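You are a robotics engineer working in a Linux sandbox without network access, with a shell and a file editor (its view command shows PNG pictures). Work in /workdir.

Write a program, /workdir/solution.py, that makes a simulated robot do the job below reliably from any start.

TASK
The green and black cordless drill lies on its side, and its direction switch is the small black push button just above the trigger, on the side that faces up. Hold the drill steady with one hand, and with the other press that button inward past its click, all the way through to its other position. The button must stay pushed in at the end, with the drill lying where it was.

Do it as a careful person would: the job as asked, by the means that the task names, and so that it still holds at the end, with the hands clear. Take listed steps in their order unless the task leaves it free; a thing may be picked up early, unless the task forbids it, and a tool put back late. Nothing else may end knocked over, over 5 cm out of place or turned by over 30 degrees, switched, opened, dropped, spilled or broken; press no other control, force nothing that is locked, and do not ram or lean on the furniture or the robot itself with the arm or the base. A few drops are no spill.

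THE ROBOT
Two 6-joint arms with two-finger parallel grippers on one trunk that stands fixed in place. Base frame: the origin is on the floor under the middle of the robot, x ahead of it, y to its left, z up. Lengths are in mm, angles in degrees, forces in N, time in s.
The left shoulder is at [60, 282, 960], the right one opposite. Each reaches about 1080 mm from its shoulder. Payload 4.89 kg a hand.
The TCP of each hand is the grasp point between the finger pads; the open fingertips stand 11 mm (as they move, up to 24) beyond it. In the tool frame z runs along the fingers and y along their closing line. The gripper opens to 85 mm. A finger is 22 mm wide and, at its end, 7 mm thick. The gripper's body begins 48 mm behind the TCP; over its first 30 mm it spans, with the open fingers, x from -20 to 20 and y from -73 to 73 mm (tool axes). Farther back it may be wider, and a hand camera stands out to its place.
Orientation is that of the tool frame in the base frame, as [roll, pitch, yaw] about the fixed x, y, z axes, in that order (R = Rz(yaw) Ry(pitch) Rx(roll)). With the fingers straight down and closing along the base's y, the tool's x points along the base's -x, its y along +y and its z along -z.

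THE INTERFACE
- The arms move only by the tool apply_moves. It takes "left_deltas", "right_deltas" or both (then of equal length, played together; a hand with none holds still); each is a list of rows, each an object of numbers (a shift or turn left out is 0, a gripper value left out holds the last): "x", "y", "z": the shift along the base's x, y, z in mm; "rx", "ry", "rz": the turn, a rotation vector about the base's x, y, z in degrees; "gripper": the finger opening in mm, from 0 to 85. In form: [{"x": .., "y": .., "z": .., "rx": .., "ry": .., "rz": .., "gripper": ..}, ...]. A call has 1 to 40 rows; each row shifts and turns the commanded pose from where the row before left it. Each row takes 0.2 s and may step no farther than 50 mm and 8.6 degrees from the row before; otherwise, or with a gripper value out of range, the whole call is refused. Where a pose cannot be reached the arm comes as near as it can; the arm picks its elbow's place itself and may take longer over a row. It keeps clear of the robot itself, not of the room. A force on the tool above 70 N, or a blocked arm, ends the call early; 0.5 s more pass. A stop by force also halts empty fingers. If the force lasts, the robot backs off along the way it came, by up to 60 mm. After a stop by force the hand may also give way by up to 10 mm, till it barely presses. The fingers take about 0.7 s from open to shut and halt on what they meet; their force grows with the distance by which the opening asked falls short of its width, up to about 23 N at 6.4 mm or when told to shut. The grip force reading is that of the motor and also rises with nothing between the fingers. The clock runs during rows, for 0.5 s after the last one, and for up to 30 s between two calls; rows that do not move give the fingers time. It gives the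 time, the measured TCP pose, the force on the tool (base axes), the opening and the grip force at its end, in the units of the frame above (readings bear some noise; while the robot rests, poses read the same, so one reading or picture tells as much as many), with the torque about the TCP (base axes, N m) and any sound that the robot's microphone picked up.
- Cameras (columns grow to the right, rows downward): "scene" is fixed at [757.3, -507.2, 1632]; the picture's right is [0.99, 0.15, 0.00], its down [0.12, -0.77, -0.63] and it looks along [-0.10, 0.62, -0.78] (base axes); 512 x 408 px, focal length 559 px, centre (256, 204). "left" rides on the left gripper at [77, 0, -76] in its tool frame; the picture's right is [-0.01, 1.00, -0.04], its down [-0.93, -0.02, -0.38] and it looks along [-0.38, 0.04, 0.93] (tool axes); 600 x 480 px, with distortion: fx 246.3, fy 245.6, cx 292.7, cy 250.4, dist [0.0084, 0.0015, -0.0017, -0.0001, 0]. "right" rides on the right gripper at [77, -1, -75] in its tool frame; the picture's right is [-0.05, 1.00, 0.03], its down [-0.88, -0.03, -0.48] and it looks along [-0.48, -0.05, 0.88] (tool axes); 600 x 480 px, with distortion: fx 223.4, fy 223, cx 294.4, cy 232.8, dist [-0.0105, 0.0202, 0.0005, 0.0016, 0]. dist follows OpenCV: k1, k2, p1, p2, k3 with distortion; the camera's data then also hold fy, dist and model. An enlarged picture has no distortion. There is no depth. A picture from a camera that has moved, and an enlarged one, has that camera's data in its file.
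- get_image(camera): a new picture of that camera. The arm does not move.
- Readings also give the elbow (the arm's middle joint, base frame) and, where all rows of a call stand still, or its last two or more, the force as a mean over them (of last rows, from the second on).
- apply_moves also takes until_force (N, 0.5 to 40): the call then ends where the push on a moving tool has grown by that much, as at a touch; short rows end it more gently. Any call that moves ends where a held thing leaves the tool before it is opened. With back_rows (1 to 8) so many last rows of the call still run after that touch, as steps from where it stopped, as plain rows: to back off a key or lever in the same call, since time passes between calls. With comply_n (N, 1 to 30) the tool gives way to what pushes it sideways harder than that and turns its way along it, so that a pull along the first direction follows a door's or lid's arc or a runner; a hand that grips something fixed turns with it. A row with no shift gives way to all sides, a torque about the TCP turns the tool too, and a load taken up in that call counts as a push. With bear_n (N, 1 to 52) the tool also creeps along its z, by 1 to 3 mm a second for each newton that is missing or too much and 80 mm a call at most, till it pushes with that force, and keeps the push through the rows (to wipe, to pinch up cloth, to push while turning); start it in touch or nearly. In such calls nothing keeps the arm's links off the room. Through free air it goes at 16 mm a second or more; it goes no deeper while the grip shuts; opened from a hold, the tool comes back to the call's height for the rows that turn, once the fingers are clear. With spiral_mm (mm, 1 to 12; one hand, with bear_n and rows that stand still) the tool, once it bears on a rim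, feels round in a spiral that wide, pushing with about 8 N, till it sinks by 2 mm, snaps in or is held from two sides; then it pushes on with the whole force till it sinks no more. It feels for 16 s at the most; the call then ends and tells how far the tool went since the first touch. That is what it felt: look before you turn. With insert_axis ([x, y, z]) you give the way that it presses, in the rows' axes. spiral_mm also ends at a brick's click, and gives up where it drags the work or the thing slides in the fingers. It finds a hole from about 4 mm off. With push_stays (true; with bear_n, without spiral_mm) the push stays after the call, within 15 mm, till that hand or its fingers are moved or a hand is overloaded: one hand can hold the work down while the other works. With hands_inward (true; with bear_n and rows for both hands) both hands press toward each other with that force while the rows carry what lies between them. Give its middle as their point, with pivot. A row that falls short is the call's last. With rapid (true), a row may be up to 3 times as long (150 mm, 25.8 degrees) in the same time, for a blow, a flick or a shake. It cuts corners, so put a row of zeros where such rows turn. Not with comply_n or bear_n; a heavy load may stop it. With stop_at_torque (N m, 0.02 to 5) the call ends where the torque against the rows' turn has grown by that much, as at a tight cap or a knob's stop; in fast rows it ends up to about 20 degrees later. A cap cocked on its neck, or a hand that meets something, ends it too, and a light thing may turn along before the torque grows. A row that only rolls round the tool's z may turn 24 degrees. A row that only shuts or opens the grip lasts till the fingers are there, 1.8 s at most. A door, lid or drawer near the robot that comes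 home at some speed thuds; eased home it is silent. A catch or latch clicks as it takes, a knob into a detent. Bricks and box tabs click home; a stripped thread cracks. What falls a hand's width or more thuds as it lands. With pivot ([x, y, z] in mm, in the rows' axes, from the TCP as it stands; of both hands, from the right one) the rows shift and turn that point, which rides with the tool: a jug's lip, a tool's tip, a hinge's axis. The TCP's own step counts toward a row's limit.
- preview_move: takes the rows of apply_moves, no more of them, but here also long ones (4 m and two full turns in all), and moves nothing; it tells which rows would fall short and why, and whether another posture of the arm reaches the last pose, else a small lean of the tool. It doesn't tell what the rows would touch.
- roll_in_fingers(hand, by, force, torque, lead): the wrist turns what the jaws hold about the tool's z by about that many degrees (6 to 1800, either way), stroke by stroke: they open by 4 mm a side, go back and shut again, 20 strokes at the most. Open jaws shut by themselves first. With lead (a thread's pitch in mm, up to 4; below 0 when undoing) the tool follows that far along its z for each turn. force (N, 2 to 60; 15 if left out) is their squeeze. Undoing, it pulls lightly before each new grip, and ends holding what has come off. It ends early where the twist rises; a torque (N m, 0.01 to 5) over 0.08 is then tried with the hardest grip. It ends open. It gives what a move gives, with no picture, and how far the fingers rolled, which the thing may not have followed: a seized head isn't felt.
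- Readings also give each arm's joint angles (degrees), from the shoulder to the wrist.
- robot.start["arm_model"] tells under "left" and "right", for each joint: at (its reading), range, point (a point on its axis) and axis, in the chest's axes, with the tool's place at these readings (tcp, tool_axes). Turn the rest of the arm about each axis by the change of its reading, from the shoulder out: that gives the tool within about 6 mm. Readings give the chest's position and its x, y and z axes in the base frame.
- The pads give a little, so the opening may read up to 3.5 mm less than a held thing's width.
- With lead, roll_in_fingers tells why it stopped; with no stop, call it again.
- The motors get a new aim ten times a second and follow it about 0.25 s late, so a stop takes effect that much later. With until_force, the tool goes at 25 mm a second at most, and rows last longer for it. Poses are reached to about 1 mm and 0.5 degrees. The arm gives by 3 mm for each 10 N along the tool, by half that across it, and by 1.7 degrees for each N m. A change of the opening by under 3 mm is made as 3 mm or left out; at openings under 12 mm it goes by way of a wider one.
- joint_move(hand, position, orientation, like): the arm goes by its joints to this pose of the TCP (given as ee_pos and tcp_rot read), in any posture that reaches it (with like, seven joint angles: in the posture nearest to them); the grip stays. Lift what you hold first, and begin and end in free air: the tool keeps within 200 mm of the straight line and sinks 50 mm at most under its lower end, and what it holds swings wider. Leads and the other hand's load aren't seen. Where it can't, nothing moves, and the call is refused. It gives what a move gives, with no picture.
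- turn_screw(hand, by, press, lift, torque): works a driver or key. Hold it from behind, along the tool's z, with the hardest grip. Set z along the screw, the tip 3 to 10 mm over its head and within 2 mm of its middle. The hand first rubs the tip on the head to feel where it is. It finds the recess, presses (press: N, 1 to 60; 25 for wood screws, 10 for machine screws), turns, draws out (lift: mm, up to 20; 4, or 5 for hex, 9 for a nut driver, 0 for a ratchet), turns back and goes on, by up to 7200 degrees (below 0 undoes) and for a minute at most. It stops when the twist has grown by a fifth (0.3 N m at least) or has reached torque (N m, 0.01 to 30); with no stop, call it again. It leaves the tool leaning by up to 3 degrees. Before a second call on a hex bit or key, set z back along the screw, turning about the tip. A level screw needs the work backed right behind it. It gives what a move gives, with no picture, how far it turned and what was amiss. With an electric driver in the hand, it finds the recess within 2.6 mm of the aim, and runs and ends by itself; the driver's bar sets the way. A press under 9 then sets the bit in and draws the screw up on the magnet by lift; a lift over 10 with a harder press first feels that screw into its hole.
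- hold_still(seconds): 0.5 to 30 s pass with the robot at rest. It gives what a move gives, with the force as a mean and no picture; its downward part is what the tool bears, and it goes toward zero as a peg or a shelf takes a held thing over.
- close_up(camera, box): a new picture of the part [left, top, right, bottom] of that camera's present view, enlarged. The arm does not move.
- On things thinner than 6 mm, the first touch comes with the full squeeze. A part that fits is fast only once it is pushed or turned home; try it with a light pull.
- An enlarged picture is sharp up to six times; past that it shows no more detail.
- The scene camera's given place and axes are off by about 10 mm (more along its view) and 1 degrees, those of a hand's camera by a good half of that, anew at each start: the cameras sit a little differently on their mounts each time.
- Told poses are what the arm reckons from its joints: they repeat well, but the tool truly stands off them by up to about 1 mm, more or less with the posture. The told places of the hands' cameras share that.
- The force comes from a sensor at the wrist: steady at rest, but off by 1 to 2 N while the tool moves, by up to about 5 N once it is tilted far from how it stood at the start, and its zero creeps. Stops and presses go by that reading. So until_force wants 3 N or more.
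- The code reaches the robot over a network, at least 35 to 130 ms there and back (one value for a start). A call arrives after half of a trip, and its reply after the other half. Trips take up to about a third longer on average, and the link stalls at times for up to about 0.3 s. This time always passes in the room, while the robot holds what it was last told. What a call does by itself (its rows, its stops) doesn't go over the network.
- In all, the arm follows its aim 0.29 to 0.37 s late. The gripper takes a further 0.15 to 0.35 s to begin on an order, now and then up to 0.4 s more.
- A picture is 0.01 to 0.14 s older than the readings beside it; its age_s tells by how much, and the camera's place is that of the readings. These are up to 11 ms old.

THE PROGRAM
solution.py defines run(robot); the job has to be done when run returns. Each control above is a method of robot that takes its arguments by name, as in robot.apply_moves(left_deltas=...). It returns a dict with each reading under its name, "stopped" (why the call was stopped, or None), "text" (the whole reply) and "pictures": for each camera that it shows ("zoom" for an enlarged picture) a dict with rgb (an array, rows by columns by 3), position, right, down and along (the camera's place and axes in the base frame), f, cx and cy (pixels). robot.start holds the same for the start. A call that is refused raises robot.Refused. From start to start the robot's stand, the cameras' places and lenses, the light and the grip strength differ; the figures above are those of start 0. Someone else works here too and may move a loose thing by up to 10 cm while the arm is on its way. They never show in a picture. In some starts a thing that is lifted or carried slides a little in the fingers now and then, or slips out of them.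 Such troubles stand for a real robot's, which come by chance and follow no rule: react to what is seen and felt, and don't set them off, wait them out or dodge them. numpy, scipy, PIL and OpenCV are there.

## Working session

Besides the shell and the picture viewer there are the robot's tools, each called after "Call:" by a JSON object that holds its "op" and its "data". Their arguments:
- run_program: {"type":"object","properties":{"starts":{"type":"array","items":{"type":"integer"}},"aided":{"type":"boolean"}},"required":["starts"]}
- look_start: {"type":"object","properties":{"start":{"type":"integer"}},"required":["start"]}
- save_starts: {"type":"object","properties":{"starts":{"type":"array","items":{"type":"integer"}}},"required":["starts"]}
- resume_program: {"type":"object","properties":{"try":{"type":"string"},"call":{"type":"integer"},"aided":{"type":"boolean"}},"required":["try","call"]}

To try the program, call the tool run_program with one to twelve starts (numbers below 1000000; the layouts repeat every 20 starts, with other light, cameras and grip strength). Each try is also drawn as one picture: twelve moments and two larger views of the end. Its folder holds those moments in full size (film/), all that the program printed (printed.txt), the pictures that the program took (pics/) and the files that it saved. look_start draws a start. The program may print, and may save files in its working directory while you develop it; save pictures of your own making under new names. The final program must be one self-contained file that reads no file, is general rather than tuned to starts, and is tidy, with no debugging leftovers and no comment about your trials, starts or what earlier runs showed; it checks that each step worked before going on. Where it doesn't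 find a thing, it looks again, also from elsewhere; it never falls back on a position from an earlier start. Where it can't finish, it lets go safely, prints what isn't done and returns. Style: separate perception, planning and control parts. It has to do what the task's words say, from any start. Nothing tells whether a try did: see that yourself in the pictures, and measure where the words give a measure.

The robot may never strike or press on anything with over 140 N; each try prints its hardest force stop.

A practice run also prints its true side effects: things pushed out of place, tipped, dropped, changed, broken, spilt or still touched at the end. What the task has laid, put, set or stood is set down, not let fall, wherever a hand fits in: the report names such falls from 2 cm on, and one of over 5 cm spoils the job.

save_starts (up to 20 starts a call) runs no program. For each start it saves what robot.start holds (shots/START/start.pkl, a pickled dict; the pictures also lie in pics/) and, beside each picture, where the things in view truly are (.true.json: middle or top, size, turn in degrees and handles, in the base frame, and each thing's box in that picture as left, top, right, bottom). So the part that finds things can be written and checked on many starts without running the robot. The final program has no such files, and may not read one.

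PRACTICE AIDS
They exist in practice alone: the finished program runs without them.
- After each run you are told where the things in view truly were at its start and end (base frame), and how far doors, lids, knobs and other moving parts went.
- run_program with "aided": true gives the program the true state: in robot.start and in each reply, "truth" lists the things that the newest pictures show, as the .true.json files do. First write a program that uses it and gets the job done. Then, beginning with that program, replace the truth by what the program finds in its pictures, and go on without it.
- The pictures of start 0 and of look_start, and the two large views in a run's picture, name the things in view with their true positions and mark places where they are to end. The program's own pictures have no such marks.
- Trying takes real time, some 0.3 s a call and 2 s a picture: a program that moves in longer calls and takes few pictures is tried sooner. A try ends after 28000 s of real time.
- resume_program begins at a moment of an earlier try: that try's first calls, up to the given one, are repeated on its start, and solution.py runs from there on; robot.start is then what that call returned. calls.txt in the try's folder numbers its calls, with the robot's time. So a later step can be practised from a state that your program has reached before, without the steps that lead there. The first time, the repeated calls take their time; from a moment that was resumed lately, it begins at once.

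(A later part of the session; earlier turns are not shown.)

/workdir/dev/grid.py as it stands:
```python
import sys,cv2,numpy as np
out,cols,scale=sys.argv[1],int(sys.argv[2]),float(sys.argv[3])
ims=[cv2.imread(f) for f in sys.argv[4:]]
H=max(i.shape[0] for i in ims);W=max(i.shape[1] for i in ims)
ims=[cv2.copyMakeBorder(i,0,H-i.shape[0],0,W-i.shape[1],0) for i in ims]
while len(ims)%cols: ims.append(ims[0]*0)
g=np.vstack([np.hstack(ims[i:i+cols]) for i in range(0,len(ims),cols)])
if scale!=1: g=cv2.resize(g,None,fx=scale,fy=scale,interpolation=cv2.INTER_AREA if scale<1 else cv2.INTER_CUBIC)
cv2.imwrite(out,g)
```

Call:
{"op": "run_program", "data": {"starts": [315,4316,77317,518,90219,6033,12346,731,555001,28477,999993,640028]}}

```text
start 315: the program ran to its end; ended at 116 s after 82 calls; force stops 0; side effects: none; picture: runs/013_start315/film.png
truly, at the start (base frame, mm): cordless drill middle [857.0, 83.0, 807.0], turned -84.0 degrees; drill battery middle [760.0, 104.0, 804.0], turned -84.0 degrees
truly, at the end (base frame, mm): cordless drill middle [856.0, 84.0, 807.0], turned -84.0 degrees; drill direction switch middle [897.0, 95.0, 802.0], slid to -3.0 (shut -3.0, open 3.0); drill trigger middle [882.0, 115.0, 805.0], slid to -0.0 (shut 0.0, open 8.0); drill chuck middle [932.0, 172.0, 806.0], turned to 0.0 degrees (shut 0.0, open 360.0); chuck sleeve middle [932.0, 168.0, 806.0], turned to 0.0 degrees (shut 0.0, open 180.0); drill torque collar middle [930.0, 137.0, 806.0], turned to 288.0 degrees (shut 0.0, open 288.0); black cash book cover middle [824.0, 138.0, 776.0], turned to -0.0 degrees (shut 0.0, open 175.0); patterned exercise book cover middle [899.0, 143.0, 780.0], turned to -0.0 degrees (shut 0.0, open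 175.0); black cash book middle [824.0, 136.0, 772.0], turned -83.0 degrees; patterned exercise book middle [900.0, 142.0, 777.0], turned -81.0 degrees; drill battery middle [759.0, 104.0, 804.0], turned -84.0 degrees; drill speed slider middle [958.0, 98.0, 806.0], slid to 0.0 (shut 0.0, open 10.0); stapled order booklet middle [912.0, 115.0, 769.0], turned -77.0 degrees; paper receipt middle [979.0, 159.0, 780.0], its own corners [[952.0, 198.0, 780.0], [961.0, 114.0, 780.0], [1006.0, 119.0, 780.0], [997.0, 203.0, 780.0]], 100% lying open; scrap backing board middle [792.0, 325.0, 777.0], turned 20.0 degrees; drill bit block middle [959.0, 339.0, 781.0], turned -84.0 degrees
truly, parts that move: drill trigger slides from 0 (shut) to 8 (open) mm: -0 at the start, -0 to -0 on the way, -0 at the end; black cash book cover turns from 0 (shut) to 175 (open) degrees: -0 at the start, -0 to -0 on the way, -0 at the end; drill torque collar turns from 0 (shut) to 288 (open) degrees: 288 at the start, 288 to 288 on the way, 288 at the end; drill speed slider slides from 0 (shut) to 10 (open) mm: 0 at the start, 0 to 0 on the way, 0 at the end; chuck sleeve turns from 0 (shut) to 180 (open) degrees: 0 at the start, 0 to 0 on the way, 0 at the end; patterned exercise book cover turns from 0 (shut) to 175 (open) degrees: -0 at the start, -0 to -0 on the way, -0 at the end; drill chuck turns from 0 (shut) to 360 (open) degrees: 0 at the start, 0 to 0 on the way, 0 at the end; drill direction switch slides from -3 (shut) to 3 (open) mm: 3 at the start, -3 to 3 on the way, -3 at the end
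Done: the direction switch went in by 6.0 mm and stays in.

start 4316: the program ran to its end; ended at 122 s after 84 calls; force stops 0; side effects: none; picture: runs/013_start4316/film.png
truly, at the start (base frame, mm): cordless drill middle [871.0, 57.0, 808.0], turned -84.0 degrees
truly, at the end (base frame, mm): cordless drill middle [872.0, 57.0, 808.0], turned -84.0 degrees; drill direction switch middle [914.0, 69.0, 803.0], slid to -3.0 (shut -3.0, open 3.0); drill trigger middle [898.0, 89.0, 806.0], slid to -0.0 (shut 0.0, open 8.0); drill chuck middle [948.0, 145.0, 806.0], turned to -0.0 degrees (shut 0.0, open 360.0); chuck sleeve middle [948.0, 142.0, 806.0], turned to 0.0 degrees (shut 0.0, open 180.0); drill torque collar middle [946.0, 111.0, 806.0], turned to 288.0 degrees (shut 0.0, open 288.0); black cash book cover middle [837.0, 111.0, 776.0], turned to -0.0 degrees (shut 0.0, open 175.0); patterned exercise book cover middle [914.0, 116.0, 780.0], turned to -0.0 degrees (shut 0.0, open 175.0); black cash book middle [837.0, 109.0, 773.0], turned -84.0 degrees; patterned exercise book middle [914.0, 115.0, 778.0], turned -81.0 degrees; drill battery middle [776.0, 78.0, 805.0], turned -84.0 degrees; drill speed slider middle [974.0, 72.0, 806.0], slid to -0.0 (shut 0.0, open 10.0); stapled order booklet middle [922.0, 88.0, 770.0], turned -78.0 degrees; scrap backing board middle [825.0, 292.0, 778.0], turned 13.0 degrees; paper receipt middle [989.0, 131.0, 781.0], its own corners [[962.0, 170.0, 781.0], [971.0, 86.0, 780.0], [1017.0, 91.0, 780.0], [1008.0, 175.0, 781.0]], 100% lying open; drill bit block middle [960.0, 317.0, 781.0], turned -90.0 degrees
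truly, parts that move: drill trigger slides from 0 (shut) to 8 (open) mm: -0 at the start, -0 to -0 on the way, -0 at the end; black cash book cover turns from 0 (shut) to 175 (open) degrees: -0 at the start, -0 to -0 on the way, -0 at the end; drill torque collar turns from 0 (shut) to 288 (open) degrees: 288 at the start, 288 to 288 on the way, 288 at the end; chuck sleeve turns from 0 (shut) to 180 (open) degrees: 0 at the start, 0 to 0 on the way, 0 at the end; patterned exercise book cover turns from 0 (shut) to 175 (open) degrees: -0 at the start, -0 to -0 on the way, -0 at the end; drill direction switch slides from -3 (shut) to 3 (open) mm: 3 at the start, -3 to 3 on the way, -3 at the end; drill chuck turns from 0 (shut) to 360 (open) degrees: 0 at the start, 0 to 0 on the way, -0 at the end; drill speed slider slides from 0 (shut) to 10 (open) mm: 0 at the start, 0 to 0 on the way, -0 at the end
Done: the direction switch went in by 5.9 mm and stays in.

start 77317: the program ran to its end; ended at 121 s after 84 calls; force stops 0; side effects: none; picture: runs/013_start77317/film.png
truly, at the start (base frame, mm): cordless drill middle [921.0, -147.0, 815.0], turned -97.0 degrees
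truly, at the end (base frame, mm): cordless drill middle [922.0, -145.0, 815.0], turned -97.0 degrees; drill direction switch middle [965.0, -143.0, 810.0], slid to -3.0 (shut -3.0, open 3.0); drill trigger middle [954.0, -120.0, 813.0], slid to -0.0 (shut 0.0, open 8.0); chuck sleeve middle [1015.0, -80.0, 813.0], turned to 0.0 degrees (shut 0.0, open 180.0); drill chuck middle [1016.0, -76.0, 813.0], turned to 0.0 degrees (shut 0.0, open 360.0); drill torque collar middle [1006.0, -109.0, 813.0], turned to 288.0 degrees (shut 0.0, open 288.0); drill battery middle [832.0, -103.0, 812.0], turned -97.0 degrees; black cash book cover middle [905.0, -89.0, 784.0], turned to -0.0 degrees (shut 0.0, open 175.0); black cash book middle [905.0, -91.0, 781.0], turned -96.0 degrees; patterned exercise book cover middle [973.0, -99.0, 787.0], turned to -0.0 degrees (shut 0.0, open 175.0); patterned exercise book middle [973.0, -100.0, 785.0], turned -94.0 degrees; drill speed slider middle [1025.0, -154.0, 814.0], slid to 0.0 (shut 0.0, open 10.0); stapled order booklet middle [985.0, -130.0, 778.0], turned -90.0 degrees; scrap backing board middle [891.0, 64.0, 786.0], turned -10.0 degrees; paper receipt middle [1060.0, -102.0, 788.0], its own corners [[1042.0, -57.0, 788.0], [1032.0, -142.0, 788.0], [1078.0, -147.0, 787.0], [1087.0, -63.0, 787.0]], 100% lying open; drill bit block middle [1081.0, 76.0, 788.0], turned -98.0 degrees
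truly, parts that move: black cash book cover turns from 0 (shut) to 175 (open) degrees: -0 at the start, -0 to -0 on the way, -0 at the end; drill trigger slides from 0 (shut) to 8 (open) mm: -0 at the start, -0 to -0 on the way, -0 at the end; chuck sleeve turns from 0 (shut) to 180 (open) degrees: 0 at the start, 0 to 0 on the way, 0 at the end; patterned exercise book cover turns from 0 (shut) to 175 (open) degrees: -0 at the start, -0 to -0 on the way, -0 at the end; drill torque collar turns from 0 (shut) to 288 (open) degrees: 288 at the start, 288 to 288 on the way, 288 at the end; drill speed slider slides from 0 (shut) to 10 (open) mm: 0 at the start, 0 to 0 on the way, 0 at the end; drill direction switch slides from -3 (shut) to 3 (open) mm: 3 at the start, -3 to 3 on the way, -3 at the end; drill chuck turns from 0 (shut) to 360 (open) degrees: 0 at the start, 0 to 0 on the way, 0 at the end
Done: the direction switch went in by 6.1 mm and stays in.

start 518: the program ran to its end; ended at 127 s after 86 calls; force stops 0; side effects: none; picture: runs/013_start518/film.png
truly, at the start (base frame, mm): cordless drill middle [931.0, -9.0, 807.0], turned -92.0 degrees
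truly, at the end (base frame, mm): cordless drill middle [932.0, -9.0, 807.0], turned -92.0 degrees; drill direction switch middle [975.0, -4.0, 802.0], slid to -3.0 (shut -3.0, open 3.0); drill trigger middle [962.0, 18.0, 805.0], slid to -0.0 (shut 0.0, open 8.0); drill chuck middle [1020.0, 67.0, 805.0], turned to -0.0 degrees (shut 0.0, open 360.0); chuck sleeve middle [1019.0, 64.0, 805.0], turned to 0.0 degrees (shut 0.0, open 180.0); drill torque collar middle [1013.0, 34.0, 805.0], turned to 288.0 degrees (shut 0.0, open 288.0); black cash book cover middle [909.0, 47.0, 775.0], turned to -0.0 degrees (shut 0.0, open 175.0); patterned exercise book cover middle [979.0, 42.0, 779.0], turned to -0.0 degrees (shut 0.0, open 175.0); black cash book middle [909.0, 45.0, 772.0], turned -92.0 degrees; patterned exercise book middle [979.0, 41.0, 777.0], turned -89.0 degrees; drill battery middle [839.0, 25.0, 804.0], turned -92.0 degrees; drill speed slider middle [1036.0, -9.0, 805.0], slid to 0.0 (shut 0.0, open 10.0); stapled order booklet middle [988.0, 13.0, 769.0], turned -86.0 degrees; scrap backing board middle [894.0, 225.0, 777.0], turned 16.0 degrees; paper receipt middle [1060.0, 46.0, 780.0], its own corners [[1039.0, 90.0, 780.0], [1035.0, 5.0, 779.0], [1081.0, 3.0, 779.0], [1085.0, 88.0, 779.0]], 100% lying open; drill bit block middle [1062.0, 224.0, 780.0], turned -91.0 degrees
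truly, parts that move: black cash book cover turns from 0 (shut) to 175 (open) degrees: -0 at the start, -0 to -0 on the way, -0 at the end; drill trigger slides from 0 (shut) to 8 (open) mm: -0 at the start, -0 to -0 on the way, -0 at the end; patterned exercise book cover turns from 0 (shut) to 175 (open) degrees: -0 at the start, -0 to -0 on the way, -0 at the end; drill torque collar turns from 0 (shut) to 288 (open) degrees: 288 at the start, 288 to 288 on the way, 288 at the end; chuck sleeve turns from 0 (shut) to 180 (open) degrees: 0 at the start, 0 to 0 on the way, 0 at the end; drill speed slider slides from 0 (shut) to 10 (open) mm: 0 at the start, 0 to 0 on the way, 0 at the end; drill direction switch slides from -3 (shut) to 3 (open) mm: 3 at the start, -3 to 3 on the way, -3 at the end; drill chuck turns from 0 (shut) to 360 (open) degrees: 0 at the start, 0 to 0 on the way, -0 at the end
Done: the direction switch went in by 6.0 mm and stays in.

start 90219: the program ran to its end; ended at 123 s after 82 calls; force stops 0; side effects: none; picture: runs/013_start90219/film.png
truly, at the start (base frame, mm): cordless drill middle [855.0, 92.0, 816.0], turned -84.0 degrees
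truly, at the end (base frame, mm): cordless drill middle [855.0, 92.0, 816.0], turned -84.0 degrees; drill direction switch middle [896.0, 104.0, 811.0], slid to -3.0 (shut -3.0, open 3.0); drill trigger middle [881.0, 124.0, 814.0], slid to -0.0 (shut 0.0, open 8.0); drill chuck middle [931.0, 180.0, 815.0], turned to -0.0 degrees (shut 0.0, open 360.0); chuck sleeve middle [931.0, 177.0, 815.0], turned to 0.0 degrees (shut 0.0, open 180.0); drill torque collar middle [929.0, 146.0, 814.0], turned to 288.0 degrees (shut 0.0, open 288.0); black cash book cover middle [822.0, 146.0, 785.0], turned to -0.0 degrees (shut 0.0, open 175.0); patterned exercise book cover middle [897.0, 151.0, 788.0], turned to -0.0 degrees (shut 0.0, open 175.0); black cash book middle [822.0, 144.0, 781.0], turned -83.0 degrees; patterned exercise book middle [898.0, 150.0, 786.0], turned -81.0 degrees; drill battery middle [758.0, 113.0, 813.0], turned -84.0 degrees; drill speed slider middle [957.0, 107.0, 815.0], slid to -0.0 (shut 0.0, open 10.0); stapled order booklet middle [910.0, 123.0, 778.0], turned -78.0 degrees; scrap backing board middle [802.0, 323.0, 786.0], turned 34.0 degrees; paper receipt middle [977.0, 165.0, 789.0], its own corners [[949.0, 205.0, 789.0], [958.0, 121.0, 789.0], [1004.0, 126.0, 789.0], [995.0, 210.0, 789.0]], 100% lying open; drill bit block middle [950.0, 364.0, 790.0], turned -85.0 degrees
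truly, parts that move: drill trigger slides from 0 (shut) to 8 (open) mm: -0 at the start, -0 to -0 on the way, -0 at the end; black cash book cover turns from 0 (shut) to 175 (open) degrees: -0 at the start, -0 to -0 on the way, -0 at the end; drill torque collar turns from 0 (shut) to 288 (open) degrees: 288 at the start, 288 to 288 on the way, 288 at the end; drill speed slider slides from 0 (shut) to 10 (open) mm: 0 at the start, 0 to 0 on the way, -0 at the end; patterned exercise book cover turns from 0 (shut) to 175 (open) degrees: -0 at the start, -0 to -0 on the way, -0 at the end; chuck sleeve turns from 0 (shut) to 180 (open) degrees: 0 at the start, 0 to 0 on the way, 0 at the end; drill chuck turns from 0 (shut) to 360 (open) degrees: 0 at the start, 0 to 0 on the way, -0 at the end; drill direction switch slides from -3 (shut) to 3 (open) mm: 3 at the start, -3 to 3 on the way, -3 at the end
Done: the direction switch went in by 6.0 mm and stays in.

start 6033: the program ran to its end; ended at 123 s after 84 calls; force stops 0; side effects: none; picture: runs/013_start6033/film.png
truly, at the start (base frame, mm): cordless drill middle [927.0, -140.0, 810.0], turned -97.0 degrees
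truly, at the end (base frame, mm): cordless drill middle [927.0, -138.0, 810.0], turned -97.0 degrees; drill direction switch middle [971.0, -137.0, 805.0], slid to -3.0 (shut -3.0, open 3.0); drill trigger middle [960.0, -114.0, 808.0], slid to -0.0 (shut 0.0, open 8.0); chuck sleeve middle [1021.0, -74.0, 809.0], turned to 0.0 degrees (shut 0.0, open 180.0); drill chuck middle [1022.0, -71.0, 809.0], turned to -0.0 degrees (shut 0.0, open 360.0); drill torque collar middle [1012.0, -103.0, 809.0], turned to 288.0 degrees (shut 0.0, open 288.0); black cash book cover middle [899.0, -82.0, 779.0], turned to -0.0 degrees (shut 0.0, open 175.0); patterned exercise book cover middle [978.0, -94.0, 783.0], turned to -0.0 degrees (shut 0.0, open 175.0); drill battery middle [838.0, -96.0, 807.0], turned -97.0 degrees; black cash book middle [899.0, -83.0, 775.0], turned -96.0 degrees; patterned exercise book middle [978.0, -95.0, 781.0], turned -94.0 degrees; stapled order booklet middle [978.0, -125.0, 772.0], turned -90.0 degrees; drill speed slider middle [1031.0, -148.0, 809.0], slid to 0.0 (shut 0.0, open 10.0); paper receipt middle [1053.0, -98.0, 783.0], its own corners [[1035.0, -53.0, 783.0], [1025.0, -137.0, 783.0], [1071.0, -143.0, 783.0], [1081.0, -59.0, 783.0]], 100% lying open; scrap backing board middle [914.0, 104.0, 780.0], turned 3.0 degrees; drill bit block middle [1068.0, 88.0, 782.0], turned -100.0 degrees
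truly, parts that move: black cash book cover turns from 0 (shut) to 175 (open) degrees: -0 at the start, -0 to -0 on the way, -0 at the end; drill trigger slides from 0 (shut) to 8 (open) mm: -0 at the start, -0 to -0 on the way, -0 at the end; chuck sleeve turns from 0 (shut) to 180 (open) degrees: 0 at the start, 0 to 0 on the way, 0 at the end; patterned exercise book cover turns from 0 (shut) to 175 (open) degrees: -0 at the start, -0 to -0 on the way, -0 at the end; drill torque collar turns from 0 (shut) to 288 (open) degrees: 288 at the start, 288 to 288 on the way, 288 at the end; drill speed slider slides from 0 (shut) to 10 (open) mm: 0 at the start, 0 to 0 on the way, 0 at the end; drill direction switch slides from -3 (shut) to 3 (open) mm: 3 at the start, -3 to 3 on the way, -3 at the end; drill chuck turns from 0 (shut) to 360 (open) degrees: 0 at the start, 0 to 0 on the way, -0 at the end
Done: the direction switch went in by 5.9 mm and stays in.

start 12346: the program ran to its end; ended at 124 s after 81 calls; force stops 0; side effects: none; picture: runs/013_start12346/film.png
truly, at the start (base frame, mm): cordless drill middle [909.0, -82.0, 812.0], turned -95.0 degrees
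truly, at the end (base frame, mm): cordless drill middle [909.0, -81.0, 812.0], turned -95.0 degrees; drill direction switch middle [952.0, -78.0, 806.0], slid to -3.0 (shut -3.0, open 3.0); drill trigger middle [941.0, -55.0, 809.0], slid to -0.0 (shut 0.0, open 8.0); drill chuck middle [1001.0, -10.0, 810.0], turned to 0.0 degrees (shut 0.0, open 360.0); chuck sleeve middle [1000.0, -13.0, 810.0], turned to 0.0 degrees (shut 0.0, open 180.0); drill torque collar middle [992.0, -43.0, 810.0], turned to 288.0 degrees (shut 0.0, open 288.0); black cash book cover middle [886.0, -20.0, 780.0], turned to -0.0 degrees (shut 0.0, open 175.0); drill battery middle [818.0, -43.0, 808.0], turned -95.0 degrees; black cash book middle [886.0, -22.0, 776.0], turned -95.0 degrees; patterned exercise book cover middle [964.0, -29.0, 784.0], turned to -0.0 degrees (shut 0.0, open 175.0); patterned exercise book middle [964.0, -30.0, 782.0], turned -93.0 degrees; stapled order booklet middle [960.0, -59.0, 773.0], turned -89.0 degrees; drill speed slider middle [1013.0, -87.0, 810.0], slid to 0.0 (shut 0.0, open 10.0); scrap backing board middle [891.0, 162.0, 781.0], turned 15.0 degrees; paper receipt middle [1033.0, -30.0, 785.0], its own corners [[1015.0, 14.0, 784.0], [1006.0, -70.0, 784.0], [1052.0, -75.0, 784.0], [1060.0, 10.0, 784.0]], 100% lying open; drill bit block middle [1045.0, 149.0, 784.0], turned -98.0 degrees
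truly, parts that move: black cash book cover turns from 0 (shut) to 175 (open) degrees: -0 at the start, -0 to -0 on the way, -0 at the end; drill trigger slides from 0 (shut) to 8 (open) mm: -0 at the start, -0 to -0 on the way, -0 at the end; chuck sleeve turns from 0 (shut) to 180 (open) degrees: 0 at the start, 0 to 0 on the way, 0 at the end; patterned exercise book cover turns from 0 (shut) to 175 (open) degrees: -0 at the start, -0 to -0 on the way, -0 at the end; drill torque collar turns from 0 (shut) to 288 (open) degrees: 288 at the start, 288 to 288 on the way, 288 at the end; drill speed slider slides from 0 (shut) to 10 (open) mm: 0 at the start, 0 to 0 on the way, 0 at the end; drill direction switch slides from -3 (shut) to 3 (open) mm: 3 at the start, -3 to 3 on the way, -3 at the end; drill chuck turns from 0 (shut) to 360 (open) degrees: -0 at the start, -0 to -0 on the way, 0 at the end
Done: the direction switch went in by 5.8 mm and stays in.

start 731: the program ran to its end; ended at 120 s after 85 calls; force stops 0; side effects: none; picture: runs/013_start731/film.png
truly, at the start (base frame, mm): cordless drill middle [868.0, -103.0, 813.0], turned -95.0 degrees
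truly, at the end (base frame, mm): cordless drill middle [868.0, -102.0, 813.0], turned -95.0 degrees; drill direction switch middle [911.0, -99.0, 808.0], slid to -3.0 (shut -3.0, open 3.0); drill trigger middle [900.0, -76.0, 811.0], slid to -0.0 (shut 0.0, open 8.0); drill chuck middle [959.0, -30.0, 811.0], turned to 0.0 degrees (shut 0.0, open 360.0); chuck sleeve middle [959.0, -33.0, 811.0], turned to 0.0 degrees (shut 0.0, open 180.0); drill torque collar middle [951.0, -63.0, 811.0], turned to 288.0 degrees (shut 0.0, open 288.0); black cash book cover middle [849.0, -42.0, 781.0], turned to -0.0 degrees (shut 0.0, open 175.0); black cash book middle [849.0, -43.0, 778.0], turned -94.0 degrees; patterned exercise book cover middle [924.0, -50.0, 785.0], turned to -0.0 degrees (shut 0.0, open 175.0); drill battery middle [777.0, -65.0, 809.0], turned -95.0 degrees; patterned exercise book middle [924.0, -52.0, 783.0], turned -91.0 degrees; drill speed slider middle [972.0, -107.0, 812.0], slid to 0.0 (shut 0.0, open 10.0); stapled order booklet middle [928.0, -81.0, 775.0], turned -88.0 degrees; scrap backing board middle [869.0, 144.0, 783.0], turned 14.0 degrees; paper receipt middle [1002.0, -51.0, 786.0], its own corners [[982.0, -7.0, 786.0], [976.0, -91.0, 786.0], [1022.0, -95.0, 786.0], [1028.0, -10.0, 786.0]], 100% lying open; drill bit block middle [1006.0, 133.0, 787.0], turned -96.0 degrees
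truly, parts that move: black cash book cover turns from 0 (shut) to 175 (open) degrees: -0 at the start, -0 to -0 on the way, -0 at the end; drill trigger slides from 0 (shut) to 8 (open) mm: -0 at the start, -0 to -0 on the way, -0 at the end; chuck sleeve turns from 0 (shut) to 180 (open) degrees: 0 at the start, 0 to 0 on the way, 0 at the end; drill torque collar turns from 0 (shut) to 288 (open) degrees: 288 at the start, 288 to 288 on the way, 288 at the end; patterned exercise book cover turns from 0 (shut) to 175 (open) degrees: -0 at the start, -0 to -0 on the way, -0 at the end; drill speed slider slides from 0 (shut) to 10 (open) mm: 0 at the start, 0 to 0 on the way, 0 at the end; drill direction switch slides from -3 (shut) to 3 (open) mm: 3 at the start, -3 to 3 on the way, -3 at the end; drill chuck turns from 0 (shut) to 360 (open) degrees: 0 at the start, 0 to 0 on the way, 0 at the end
Done: the direction switch went in by 5.8 mm and stays in.

start 555001: the program ran to its end; ended at 122 s after 83 calls; force stops 0; side effects: none; picture: runs/013_start555001/film.png
truly, at the start (base frame, mm): cordless drill middle [854.0, 130.0, 824.0], turned -84.0 degrees
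truly, at the end (base frame, mm): cordless drill middle [853.0, 130.0, 824.0], turned -84.0 degrees; drill direction switch middle [894.0, 141.0, 819.0], slid to -3.0 (shut -3.0, open 3.0); drill trigger middle [879.0, 162.0, 822.0], slid to -0.0 (shut 0.0, open 8.0); drill chuck middle [929.0, 218.0, 823.0], turned to -0.0 degrees (shut 0.0, open 360.0); chuck sleeve middle [929.0, 215.0, 823.0], turned to 0.0 degrees (shut 0.0, open 180.0); drill torque collar middle [927.0, 184.0, 823.0], turned to 288.0 degrees (shut 0.0, open 288.0); black cash book cover middle [822.0, 187.0, 791.0], turned to -0.0 degrees (shut 0.0, open 175.0); black cash book middle [822.0, 185.0, 788.0], turned -84.0 degrees; patterned exercise book cover middle [902.0, 191.0, 796.0], turned to -0.0 degrees (shut 0.0, open 175.0); patterned exercise book middle [902.0, 189.0, 794.0], turned -81.0 degrees; drill battery middle [756.0, 151.0, 819.0], turned -84.0 degrees; drill speed slider middle [955.0, 144.0, 823.0], slid to 0.0 (shut 0.0, open 10.0); stapled order booklet middle [906.0, 161.0, 784.0], turned -78.0 degrees; scrap backing board middle [823.0, 370.0, 792.0], turned 26.0 degrees; paper receipt middle [974.0, 202.0, 798.0], its own corners [[947.0, 242.0, 797.0], [956.0, 157.0, 797.0], [1001.0, 162.0, 798.0], [993.0, 247.0, 798.0]], 100% lying open; drill bit block middle [952.0, 384.0, 795.0], turned -86.0 degrees
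truly, parts that move: drill trigger slides from 0 (shut) to 8 (open) mm: -0 at the start, -0 to -0 on the way, -0 at the end; black cash book cover turns from 0 (shut) to 175 (open) degrees: -0 at the start, -0 to -0 on the way, -0 at the end; drill torque collar turns from 0 (shut) to 288 (open) degrees: 288 at the start, 288 to 288 on the way, 288 at the end; drill speed slider slides from 0 (shut) to 10 (open) mm: 0 at the start, 0 to 0 on the way, 0 at the end; patterned exercise book cover turns from 0 (shut) to 175 (open) degrees: -0 at the start, -0 to -0 on the way, -0 at the end; chuck sleeve turns from 0 (shut) to 180 (open) degrees: 0 at the start, 0 to 0 on the way, 0 at the end; drill direction switch slides from -3 (shut) to 3 (open) mm: 3 at the start, -3 to 3 on the way, -3 at the end; drill chuck turns from 0 (shut) to 360 (open) degrees: -0 at the start, -0 to -0 on the way, -0 at the end
Done: the direction switch went in by 6.0 mm and stays in.

start 28477: the program ran to its end; ended at 133 s after 89 calls; force stops 0; side effects: none; picture: runs/013_start28477/film.png
truly, at the start (base frame, mm): cordless drill middle [921.0, -147.0, 815.0], turned -97.0 degrees
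truly, at the end (base frame, mm): cordless drill middle [922.0, -146.0, 815.0], turned -97.0 degrees; drill direction switch middle [965.0, -144.0, 810.0], slid to -3.0 (shut -3.0, open 3.0); drill trigger middle [954.0, -121.0, 813.0], slid to -0.0 (shut 0.0, open 8.0); drill chuck middle [1015.0, -77.0, 813.0], turned to -0.0 degrees (shut 0.0, open 360.0); chuck sleeve middle [1014.0, -80.0, 813.0], turned to 0.0 degrees (shut 0.0, open 180.0); drill torque collar middle [1006.0, -110.0, 813.0], turned to 288.0 degrees (shut 0.0, open 288.0); black cash book cover middle [905.0, -89.0, 784.0], turned to -0.0 degrees (shut 0.0, open 175.0); patterned exercise book cover middle [974.0, -99.0, 787.0], turned to -0.0 degrees (shut 0.0, open 175.0); black cash book middle [905.0, -91.0, 781.0], turned -96.0 degrees; drill battery middle [832.0, -105.0, 812.0], turned -97.0 degrees; patterned exercise book middle [973.0, -100.0, 785.0], turned -93.0 degrees; drill speed slider middle [1025.0, -154.0, 814.0], slid to 0.0 (shut 0.0, open 10.0); scrap backing board middle [891.0, 64.0, 786.0], turned -10.0 degrees; stapled order booklet middle [986.0, -130.0, 778.0], turned -90.0 degrees; paper receipt middle [1060.0, -103.0, 788.0], its own corners [[1042.0, -58.0, 788.0], [1032.0, -142.0, 788.0], [1078.0, -147.0, 787.0], [1088.0, -63.0, 787.0]], 100% lying open; drill bit block middle [1081.0, 76.0, 788.0], turned -98.0 degrees
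truly, parts that move: black cash book cover turns from 0 (shut) to 175 (open) degrees: -0 at the start, -0 to -0 on the way, -0 at the end; drill trigger slides from 0 (shut) to 8 (open) mm: -0 at the start, -0 to -0 on the way, -0 at the end; drill chuck turns from 0 (shut) to 360 (open) degrees: 0 at the start, 0 to 0 on the way, -0 at the end; chuck sleeve turns from 0 (shut) to 180 (open) degrees: 0 at the start, 0 to 0 on the way, 0 at the end; patterned exercise book cover turns from 0 (shut) to 175 (open) degrees: -0 at the start, -0 to -0 on the way, -0 at the end; drill torque collar turns from 0 (shut) to 288 (open) degrees: 288 at the start, 288 to 288 on the way, 288 at the end; drill direction switch slides from -3 (shut) to 3 (open) mm: 3 at the start, -3 to 3 on the way, -3 at the end; drill speed slider slides from 0 (shut) to 10 (open) mm: 0 at the start, 0 to 0 on the way, 0 at the end
Done: the direction switch went in by 5.9 mm and stays in.

start 999993: the program ran to its end; ended at 130 s after 85 calls; force stops 0; side effects: none; picture: runs/013_start999993/film.png
truly, at the start (base frame, mm): cordless drill middle [927.0, -140.0, 810.0], turned -97.0 degrees
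truly, at the end (base frame, mm): cordless drill middle [926.0, -140.0, 810.0], turned -97.0 degrees; drill direction switch middle [969.0, -139.0, 805.0], slid to -3.0 (shut -3.0, open 3.0); drill trigger middle [959.0, -116.0, 808.0], slid to -0.0 (shut 0.0, open 8.0); drill chuck middle [1020.0, -72.0, 809.0], turned to 0.0 degrees (shut 0.0, open 360.0); chuck sleeve middle [1019.0, -75.0, 809.0], turned to 0.0 degrees (shut 0.0, open 180.0); drill torque collar middle [1010.0, -105.0, 809.0], turned to 288.0 degrees (shut 0.0, open 288.0); patterned exercise book cover middle [978.0, -94.0, 783.0], turned to -0.0 degrees (shut 0.0, open 175.0); black cash book cover middle [899.0, -82.0, 779.0], turned to -0.0 degrees (shut 0.0, open 175.0); patterned exercise book middle [978.0, -95.0, 781.0], turned -94.0 degrees; black cash book middle [899.0, -84.0, 775.0], turned -96.0 degrees; drill battery middle [837.0, -99.0, 807.0], turned -97.0 degrees; drill speed slider middle [1029.0, -149.0, 809.0], slid to 0.0 (shut 0.0, open 10.0); stapled order booklet middle [978.0, -125.0, 772.0], turned -90.0 degrees; paper receipt middle [1052.0, -98.0, 783.0], its own corners [[1034.0, -53.0, 783.0], [1024.0, -137.0, 783.0], [1070.0, -143.0, 783.0], [1080.0, -58.0, 783.0]], 100% lying open; scrap backing board middle [914.0, 104.0, 780.0], turned 3.0 degrees; drill bit block middle [1068.0, 88.0, 782.0], turned -100.0 degrees
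truly, parts that move: black cash book cover turns from 0 (shut) to 175 (open) degrees: -0 at the start, -0 to -0 on the way, -0 at the end; drill trigger slides from 0 (shut) to 8 (open) mm: -0 at the start, -0 to -0 on the way, -0 at the end; drill chuck turns from 0 (shut) to 360 (open) degrees: 0 at the start, 0 to 0 on the way, 0 at the end; chuck sleeve turns from 0 (shut) to 180 (open) degrees: 0 at the start, 0 to 0 on the way, 0 at the end; patterned exercise book cover turns from 0 (shut) to 175 (open) degrees: -0 at the start, -0 to -0 on the way, -0 at the end; drill torque collar turns from 0 (shut) to 288 (open) degrees: 288 at the start, 288 to 288 on the way, 288 at the end; drill direction switch slides from -3 (shut) to 3 (open) mm: 3 at the start, -3 to 3 on the way, -3 at the end; drill speed slider slides from 0 (shut) to 10 (open) mm: 0 at the start, 0 to 0 on the way, 0 at the end
Done: the direction switch went in by 6.0 mm and stays in.

start 640028: the program ran to its end; ended at 126 s after 87 calls; force stops 0; side effects: none; picture: runs/013_start640028/film.png
truly, at the start (base frame, mm): cordless drill middle [900.0, 21.0, 823.0], turned -89.0 degrees; drill battery middle [806.0, 50.0, 819.0], turned -89.0 degrees
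truly, at the end (base frame, mm): cordless drill middle [900.0, 21.0, 823.0], turned -89.0 degrees; drill direction switch middle [943.0, 29.0, 818.0], slid to -3.0 (shut -3.0, open 3.0); drill trigger middle [929.0, 50.0, 821.0], slid to -0.0 (shut 0.0, open 8.0); drill chuck middle [984.0, 102.0, 821.0], turned to 0.0 degrees (shut 0.0, open 360.0); chuck sleeve middle [983.0, 99.0, 821.0], turned to 0.0 degrees (shut 0.0, open 180.0); drill torque collar middle [979.0, 68.0, 821.0], turned to 288.0 degrees (shut 0.0, open 288.0); black cash book cover middle [878.0, 80.0, 791.0], turned to -0.0 degrees (shut 0.0, open 175.0); patterned exercise book cover middle [952.0, 79.0, 795.0], turned to -0.0 degrees (shut 0.0, open 175.0); black cash book middle [878.0, 79.0, 788.0], turned -88.0 degrees; patterned exercise book middle [952.0, 78.0, 793.0], turned -87.0 degrees; drill battery middle [806.0, 50.0, 819.0], turned -89.0 degrees; drill speed slider middle [1004.0, 26.0, 822.0], slid to 0.0 (shut 0.0, open 10.0); stapled order booklet middle [956.0, 50.0, 785.0], turned -83.0 degrees; paper receipt middle [1028.0, 86.0, 796.0], its own corners [[1004.0, 128.0, 796.0], [1005.0, 43.0, 796.0], [1051.0, 43.0, 795.0], [1050.0, 128.0, 795.0]], 100% lying open; scrap backing board middle [883.0, 277.0, 793.0], turned 6.0 degrees; drill bit block middle [1013.0, 283.0, 795.0], turned -87.0 degrees
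truly, parts that move: drill trigger slides from 0 (shut) to 8 (open) mm: -0 at the start, -0 to -0 on the way, -0 at the end; black cash book cover turns from 0 (shut) to 175 (open) degrees: -0 at the start, -0 to -0 on the way, -0 at the end; drill torque collar turns from 0 (shut) to 288 (open) degrees: 288 at the start, 288 to 288 on the way, 288 at the end; chuck sleeve turns from 0 (shut) to 180 (open) degrees: 0 at the start, 0 to 0 on the way, 0 at the end; patterned exercise book cover turns from 0 (shut) to 175 (open) degrees: -0 at the start, -0 to -0 on the way, -0 at the end; drill chuck turns from 0 (shut) to 360 (open) degrees: 0 at the start, 0 to 0 on the way, 0 at the end; drill speed slider slides from 0 (shut) to 10 (open) mm: 0 at the start, 0 to 0 on the way, 0 at the end; drill direction switch slides from -3 (shut) to 3 (open) mm: 3 at the start, -3 to 3 on the way, -3 at the end
Done: the direction switch went in by 5.8 mm and stays in.
```

```bash
cd /workdir; cmp solution.py runs/013_start28477/solution.py && echo same; grep -l Trouble runs/013_*/printed.txt runs/011_*/printed.txt runs/009_*/printed.txt; echo "retries listed above (if any)"; grep -n -E 'truth|DEV|pickle' solution.py; python3 dev/grid.py dev/b.png 6 0.4 $(for d in runs/013_*; do ls $d/pics/*zoom.png | tail -3 | head -1; done) $(for d in runs/013_*; do ls $d/pics/*zoom.png | tail -1; done)
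```

```text
same
retries listed above (if any)
```

View /workdir/dev/b.png

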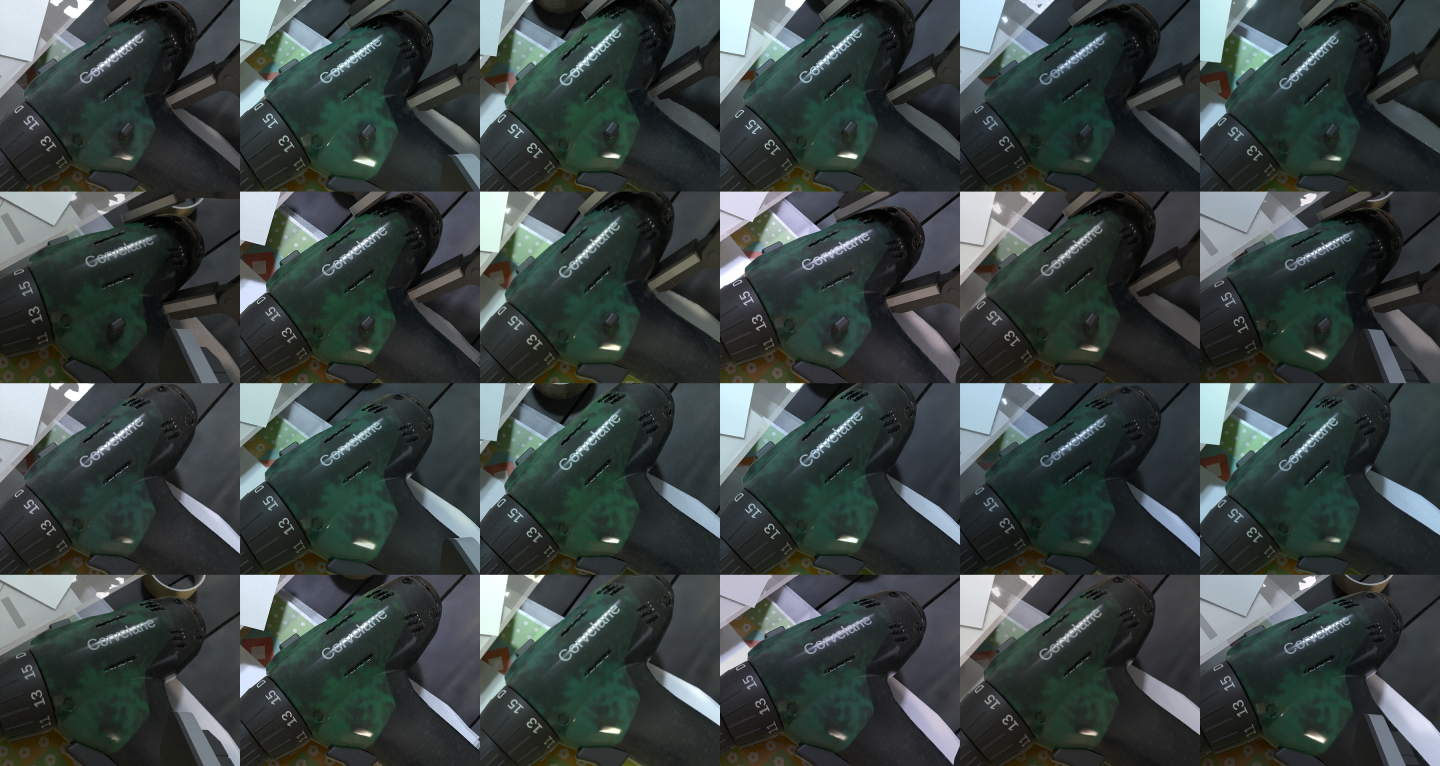

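View /workdir/runs/013_start640028/film.png

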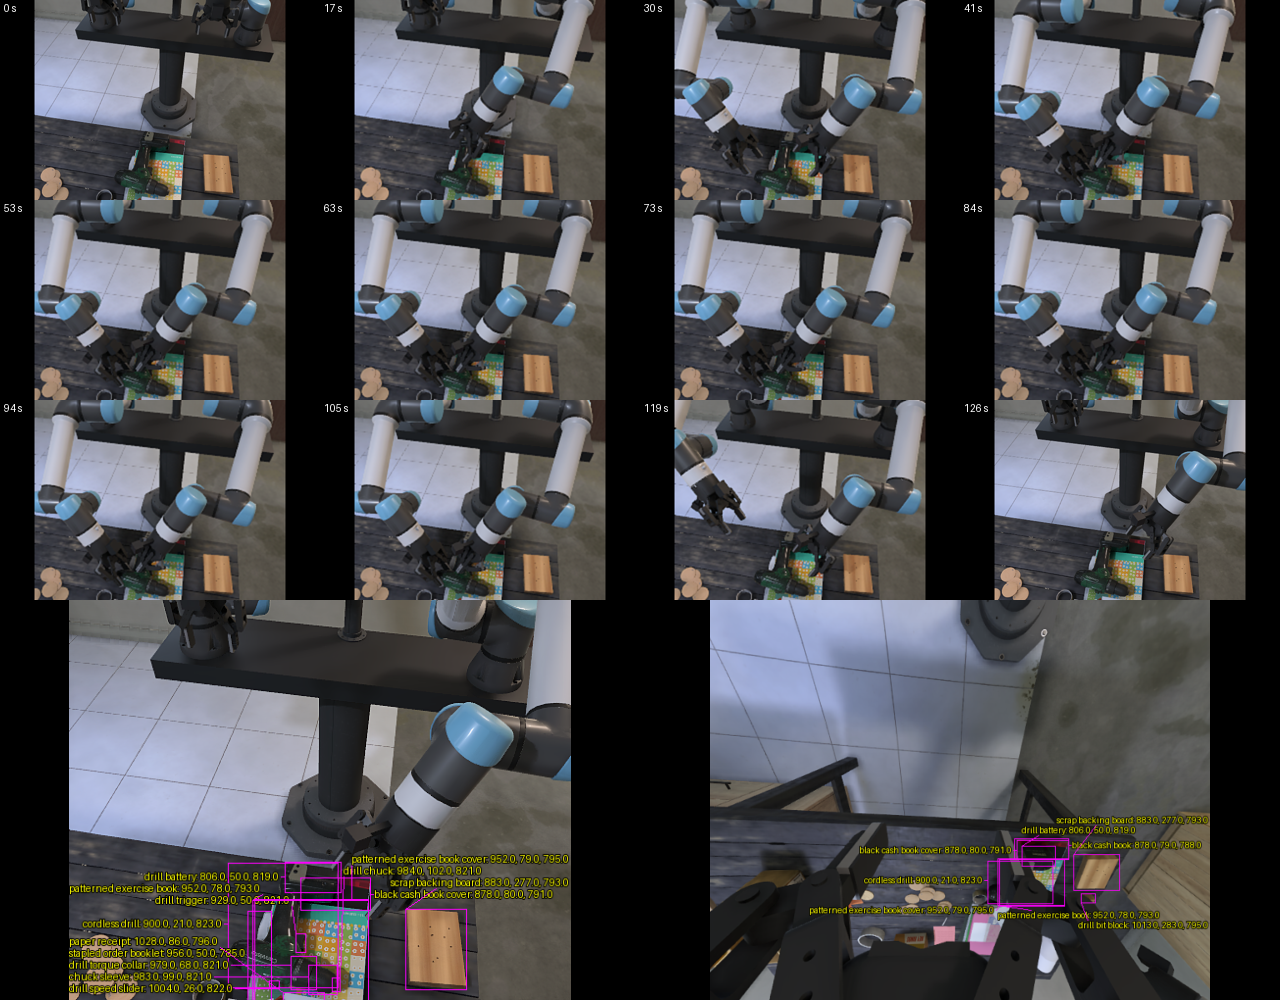

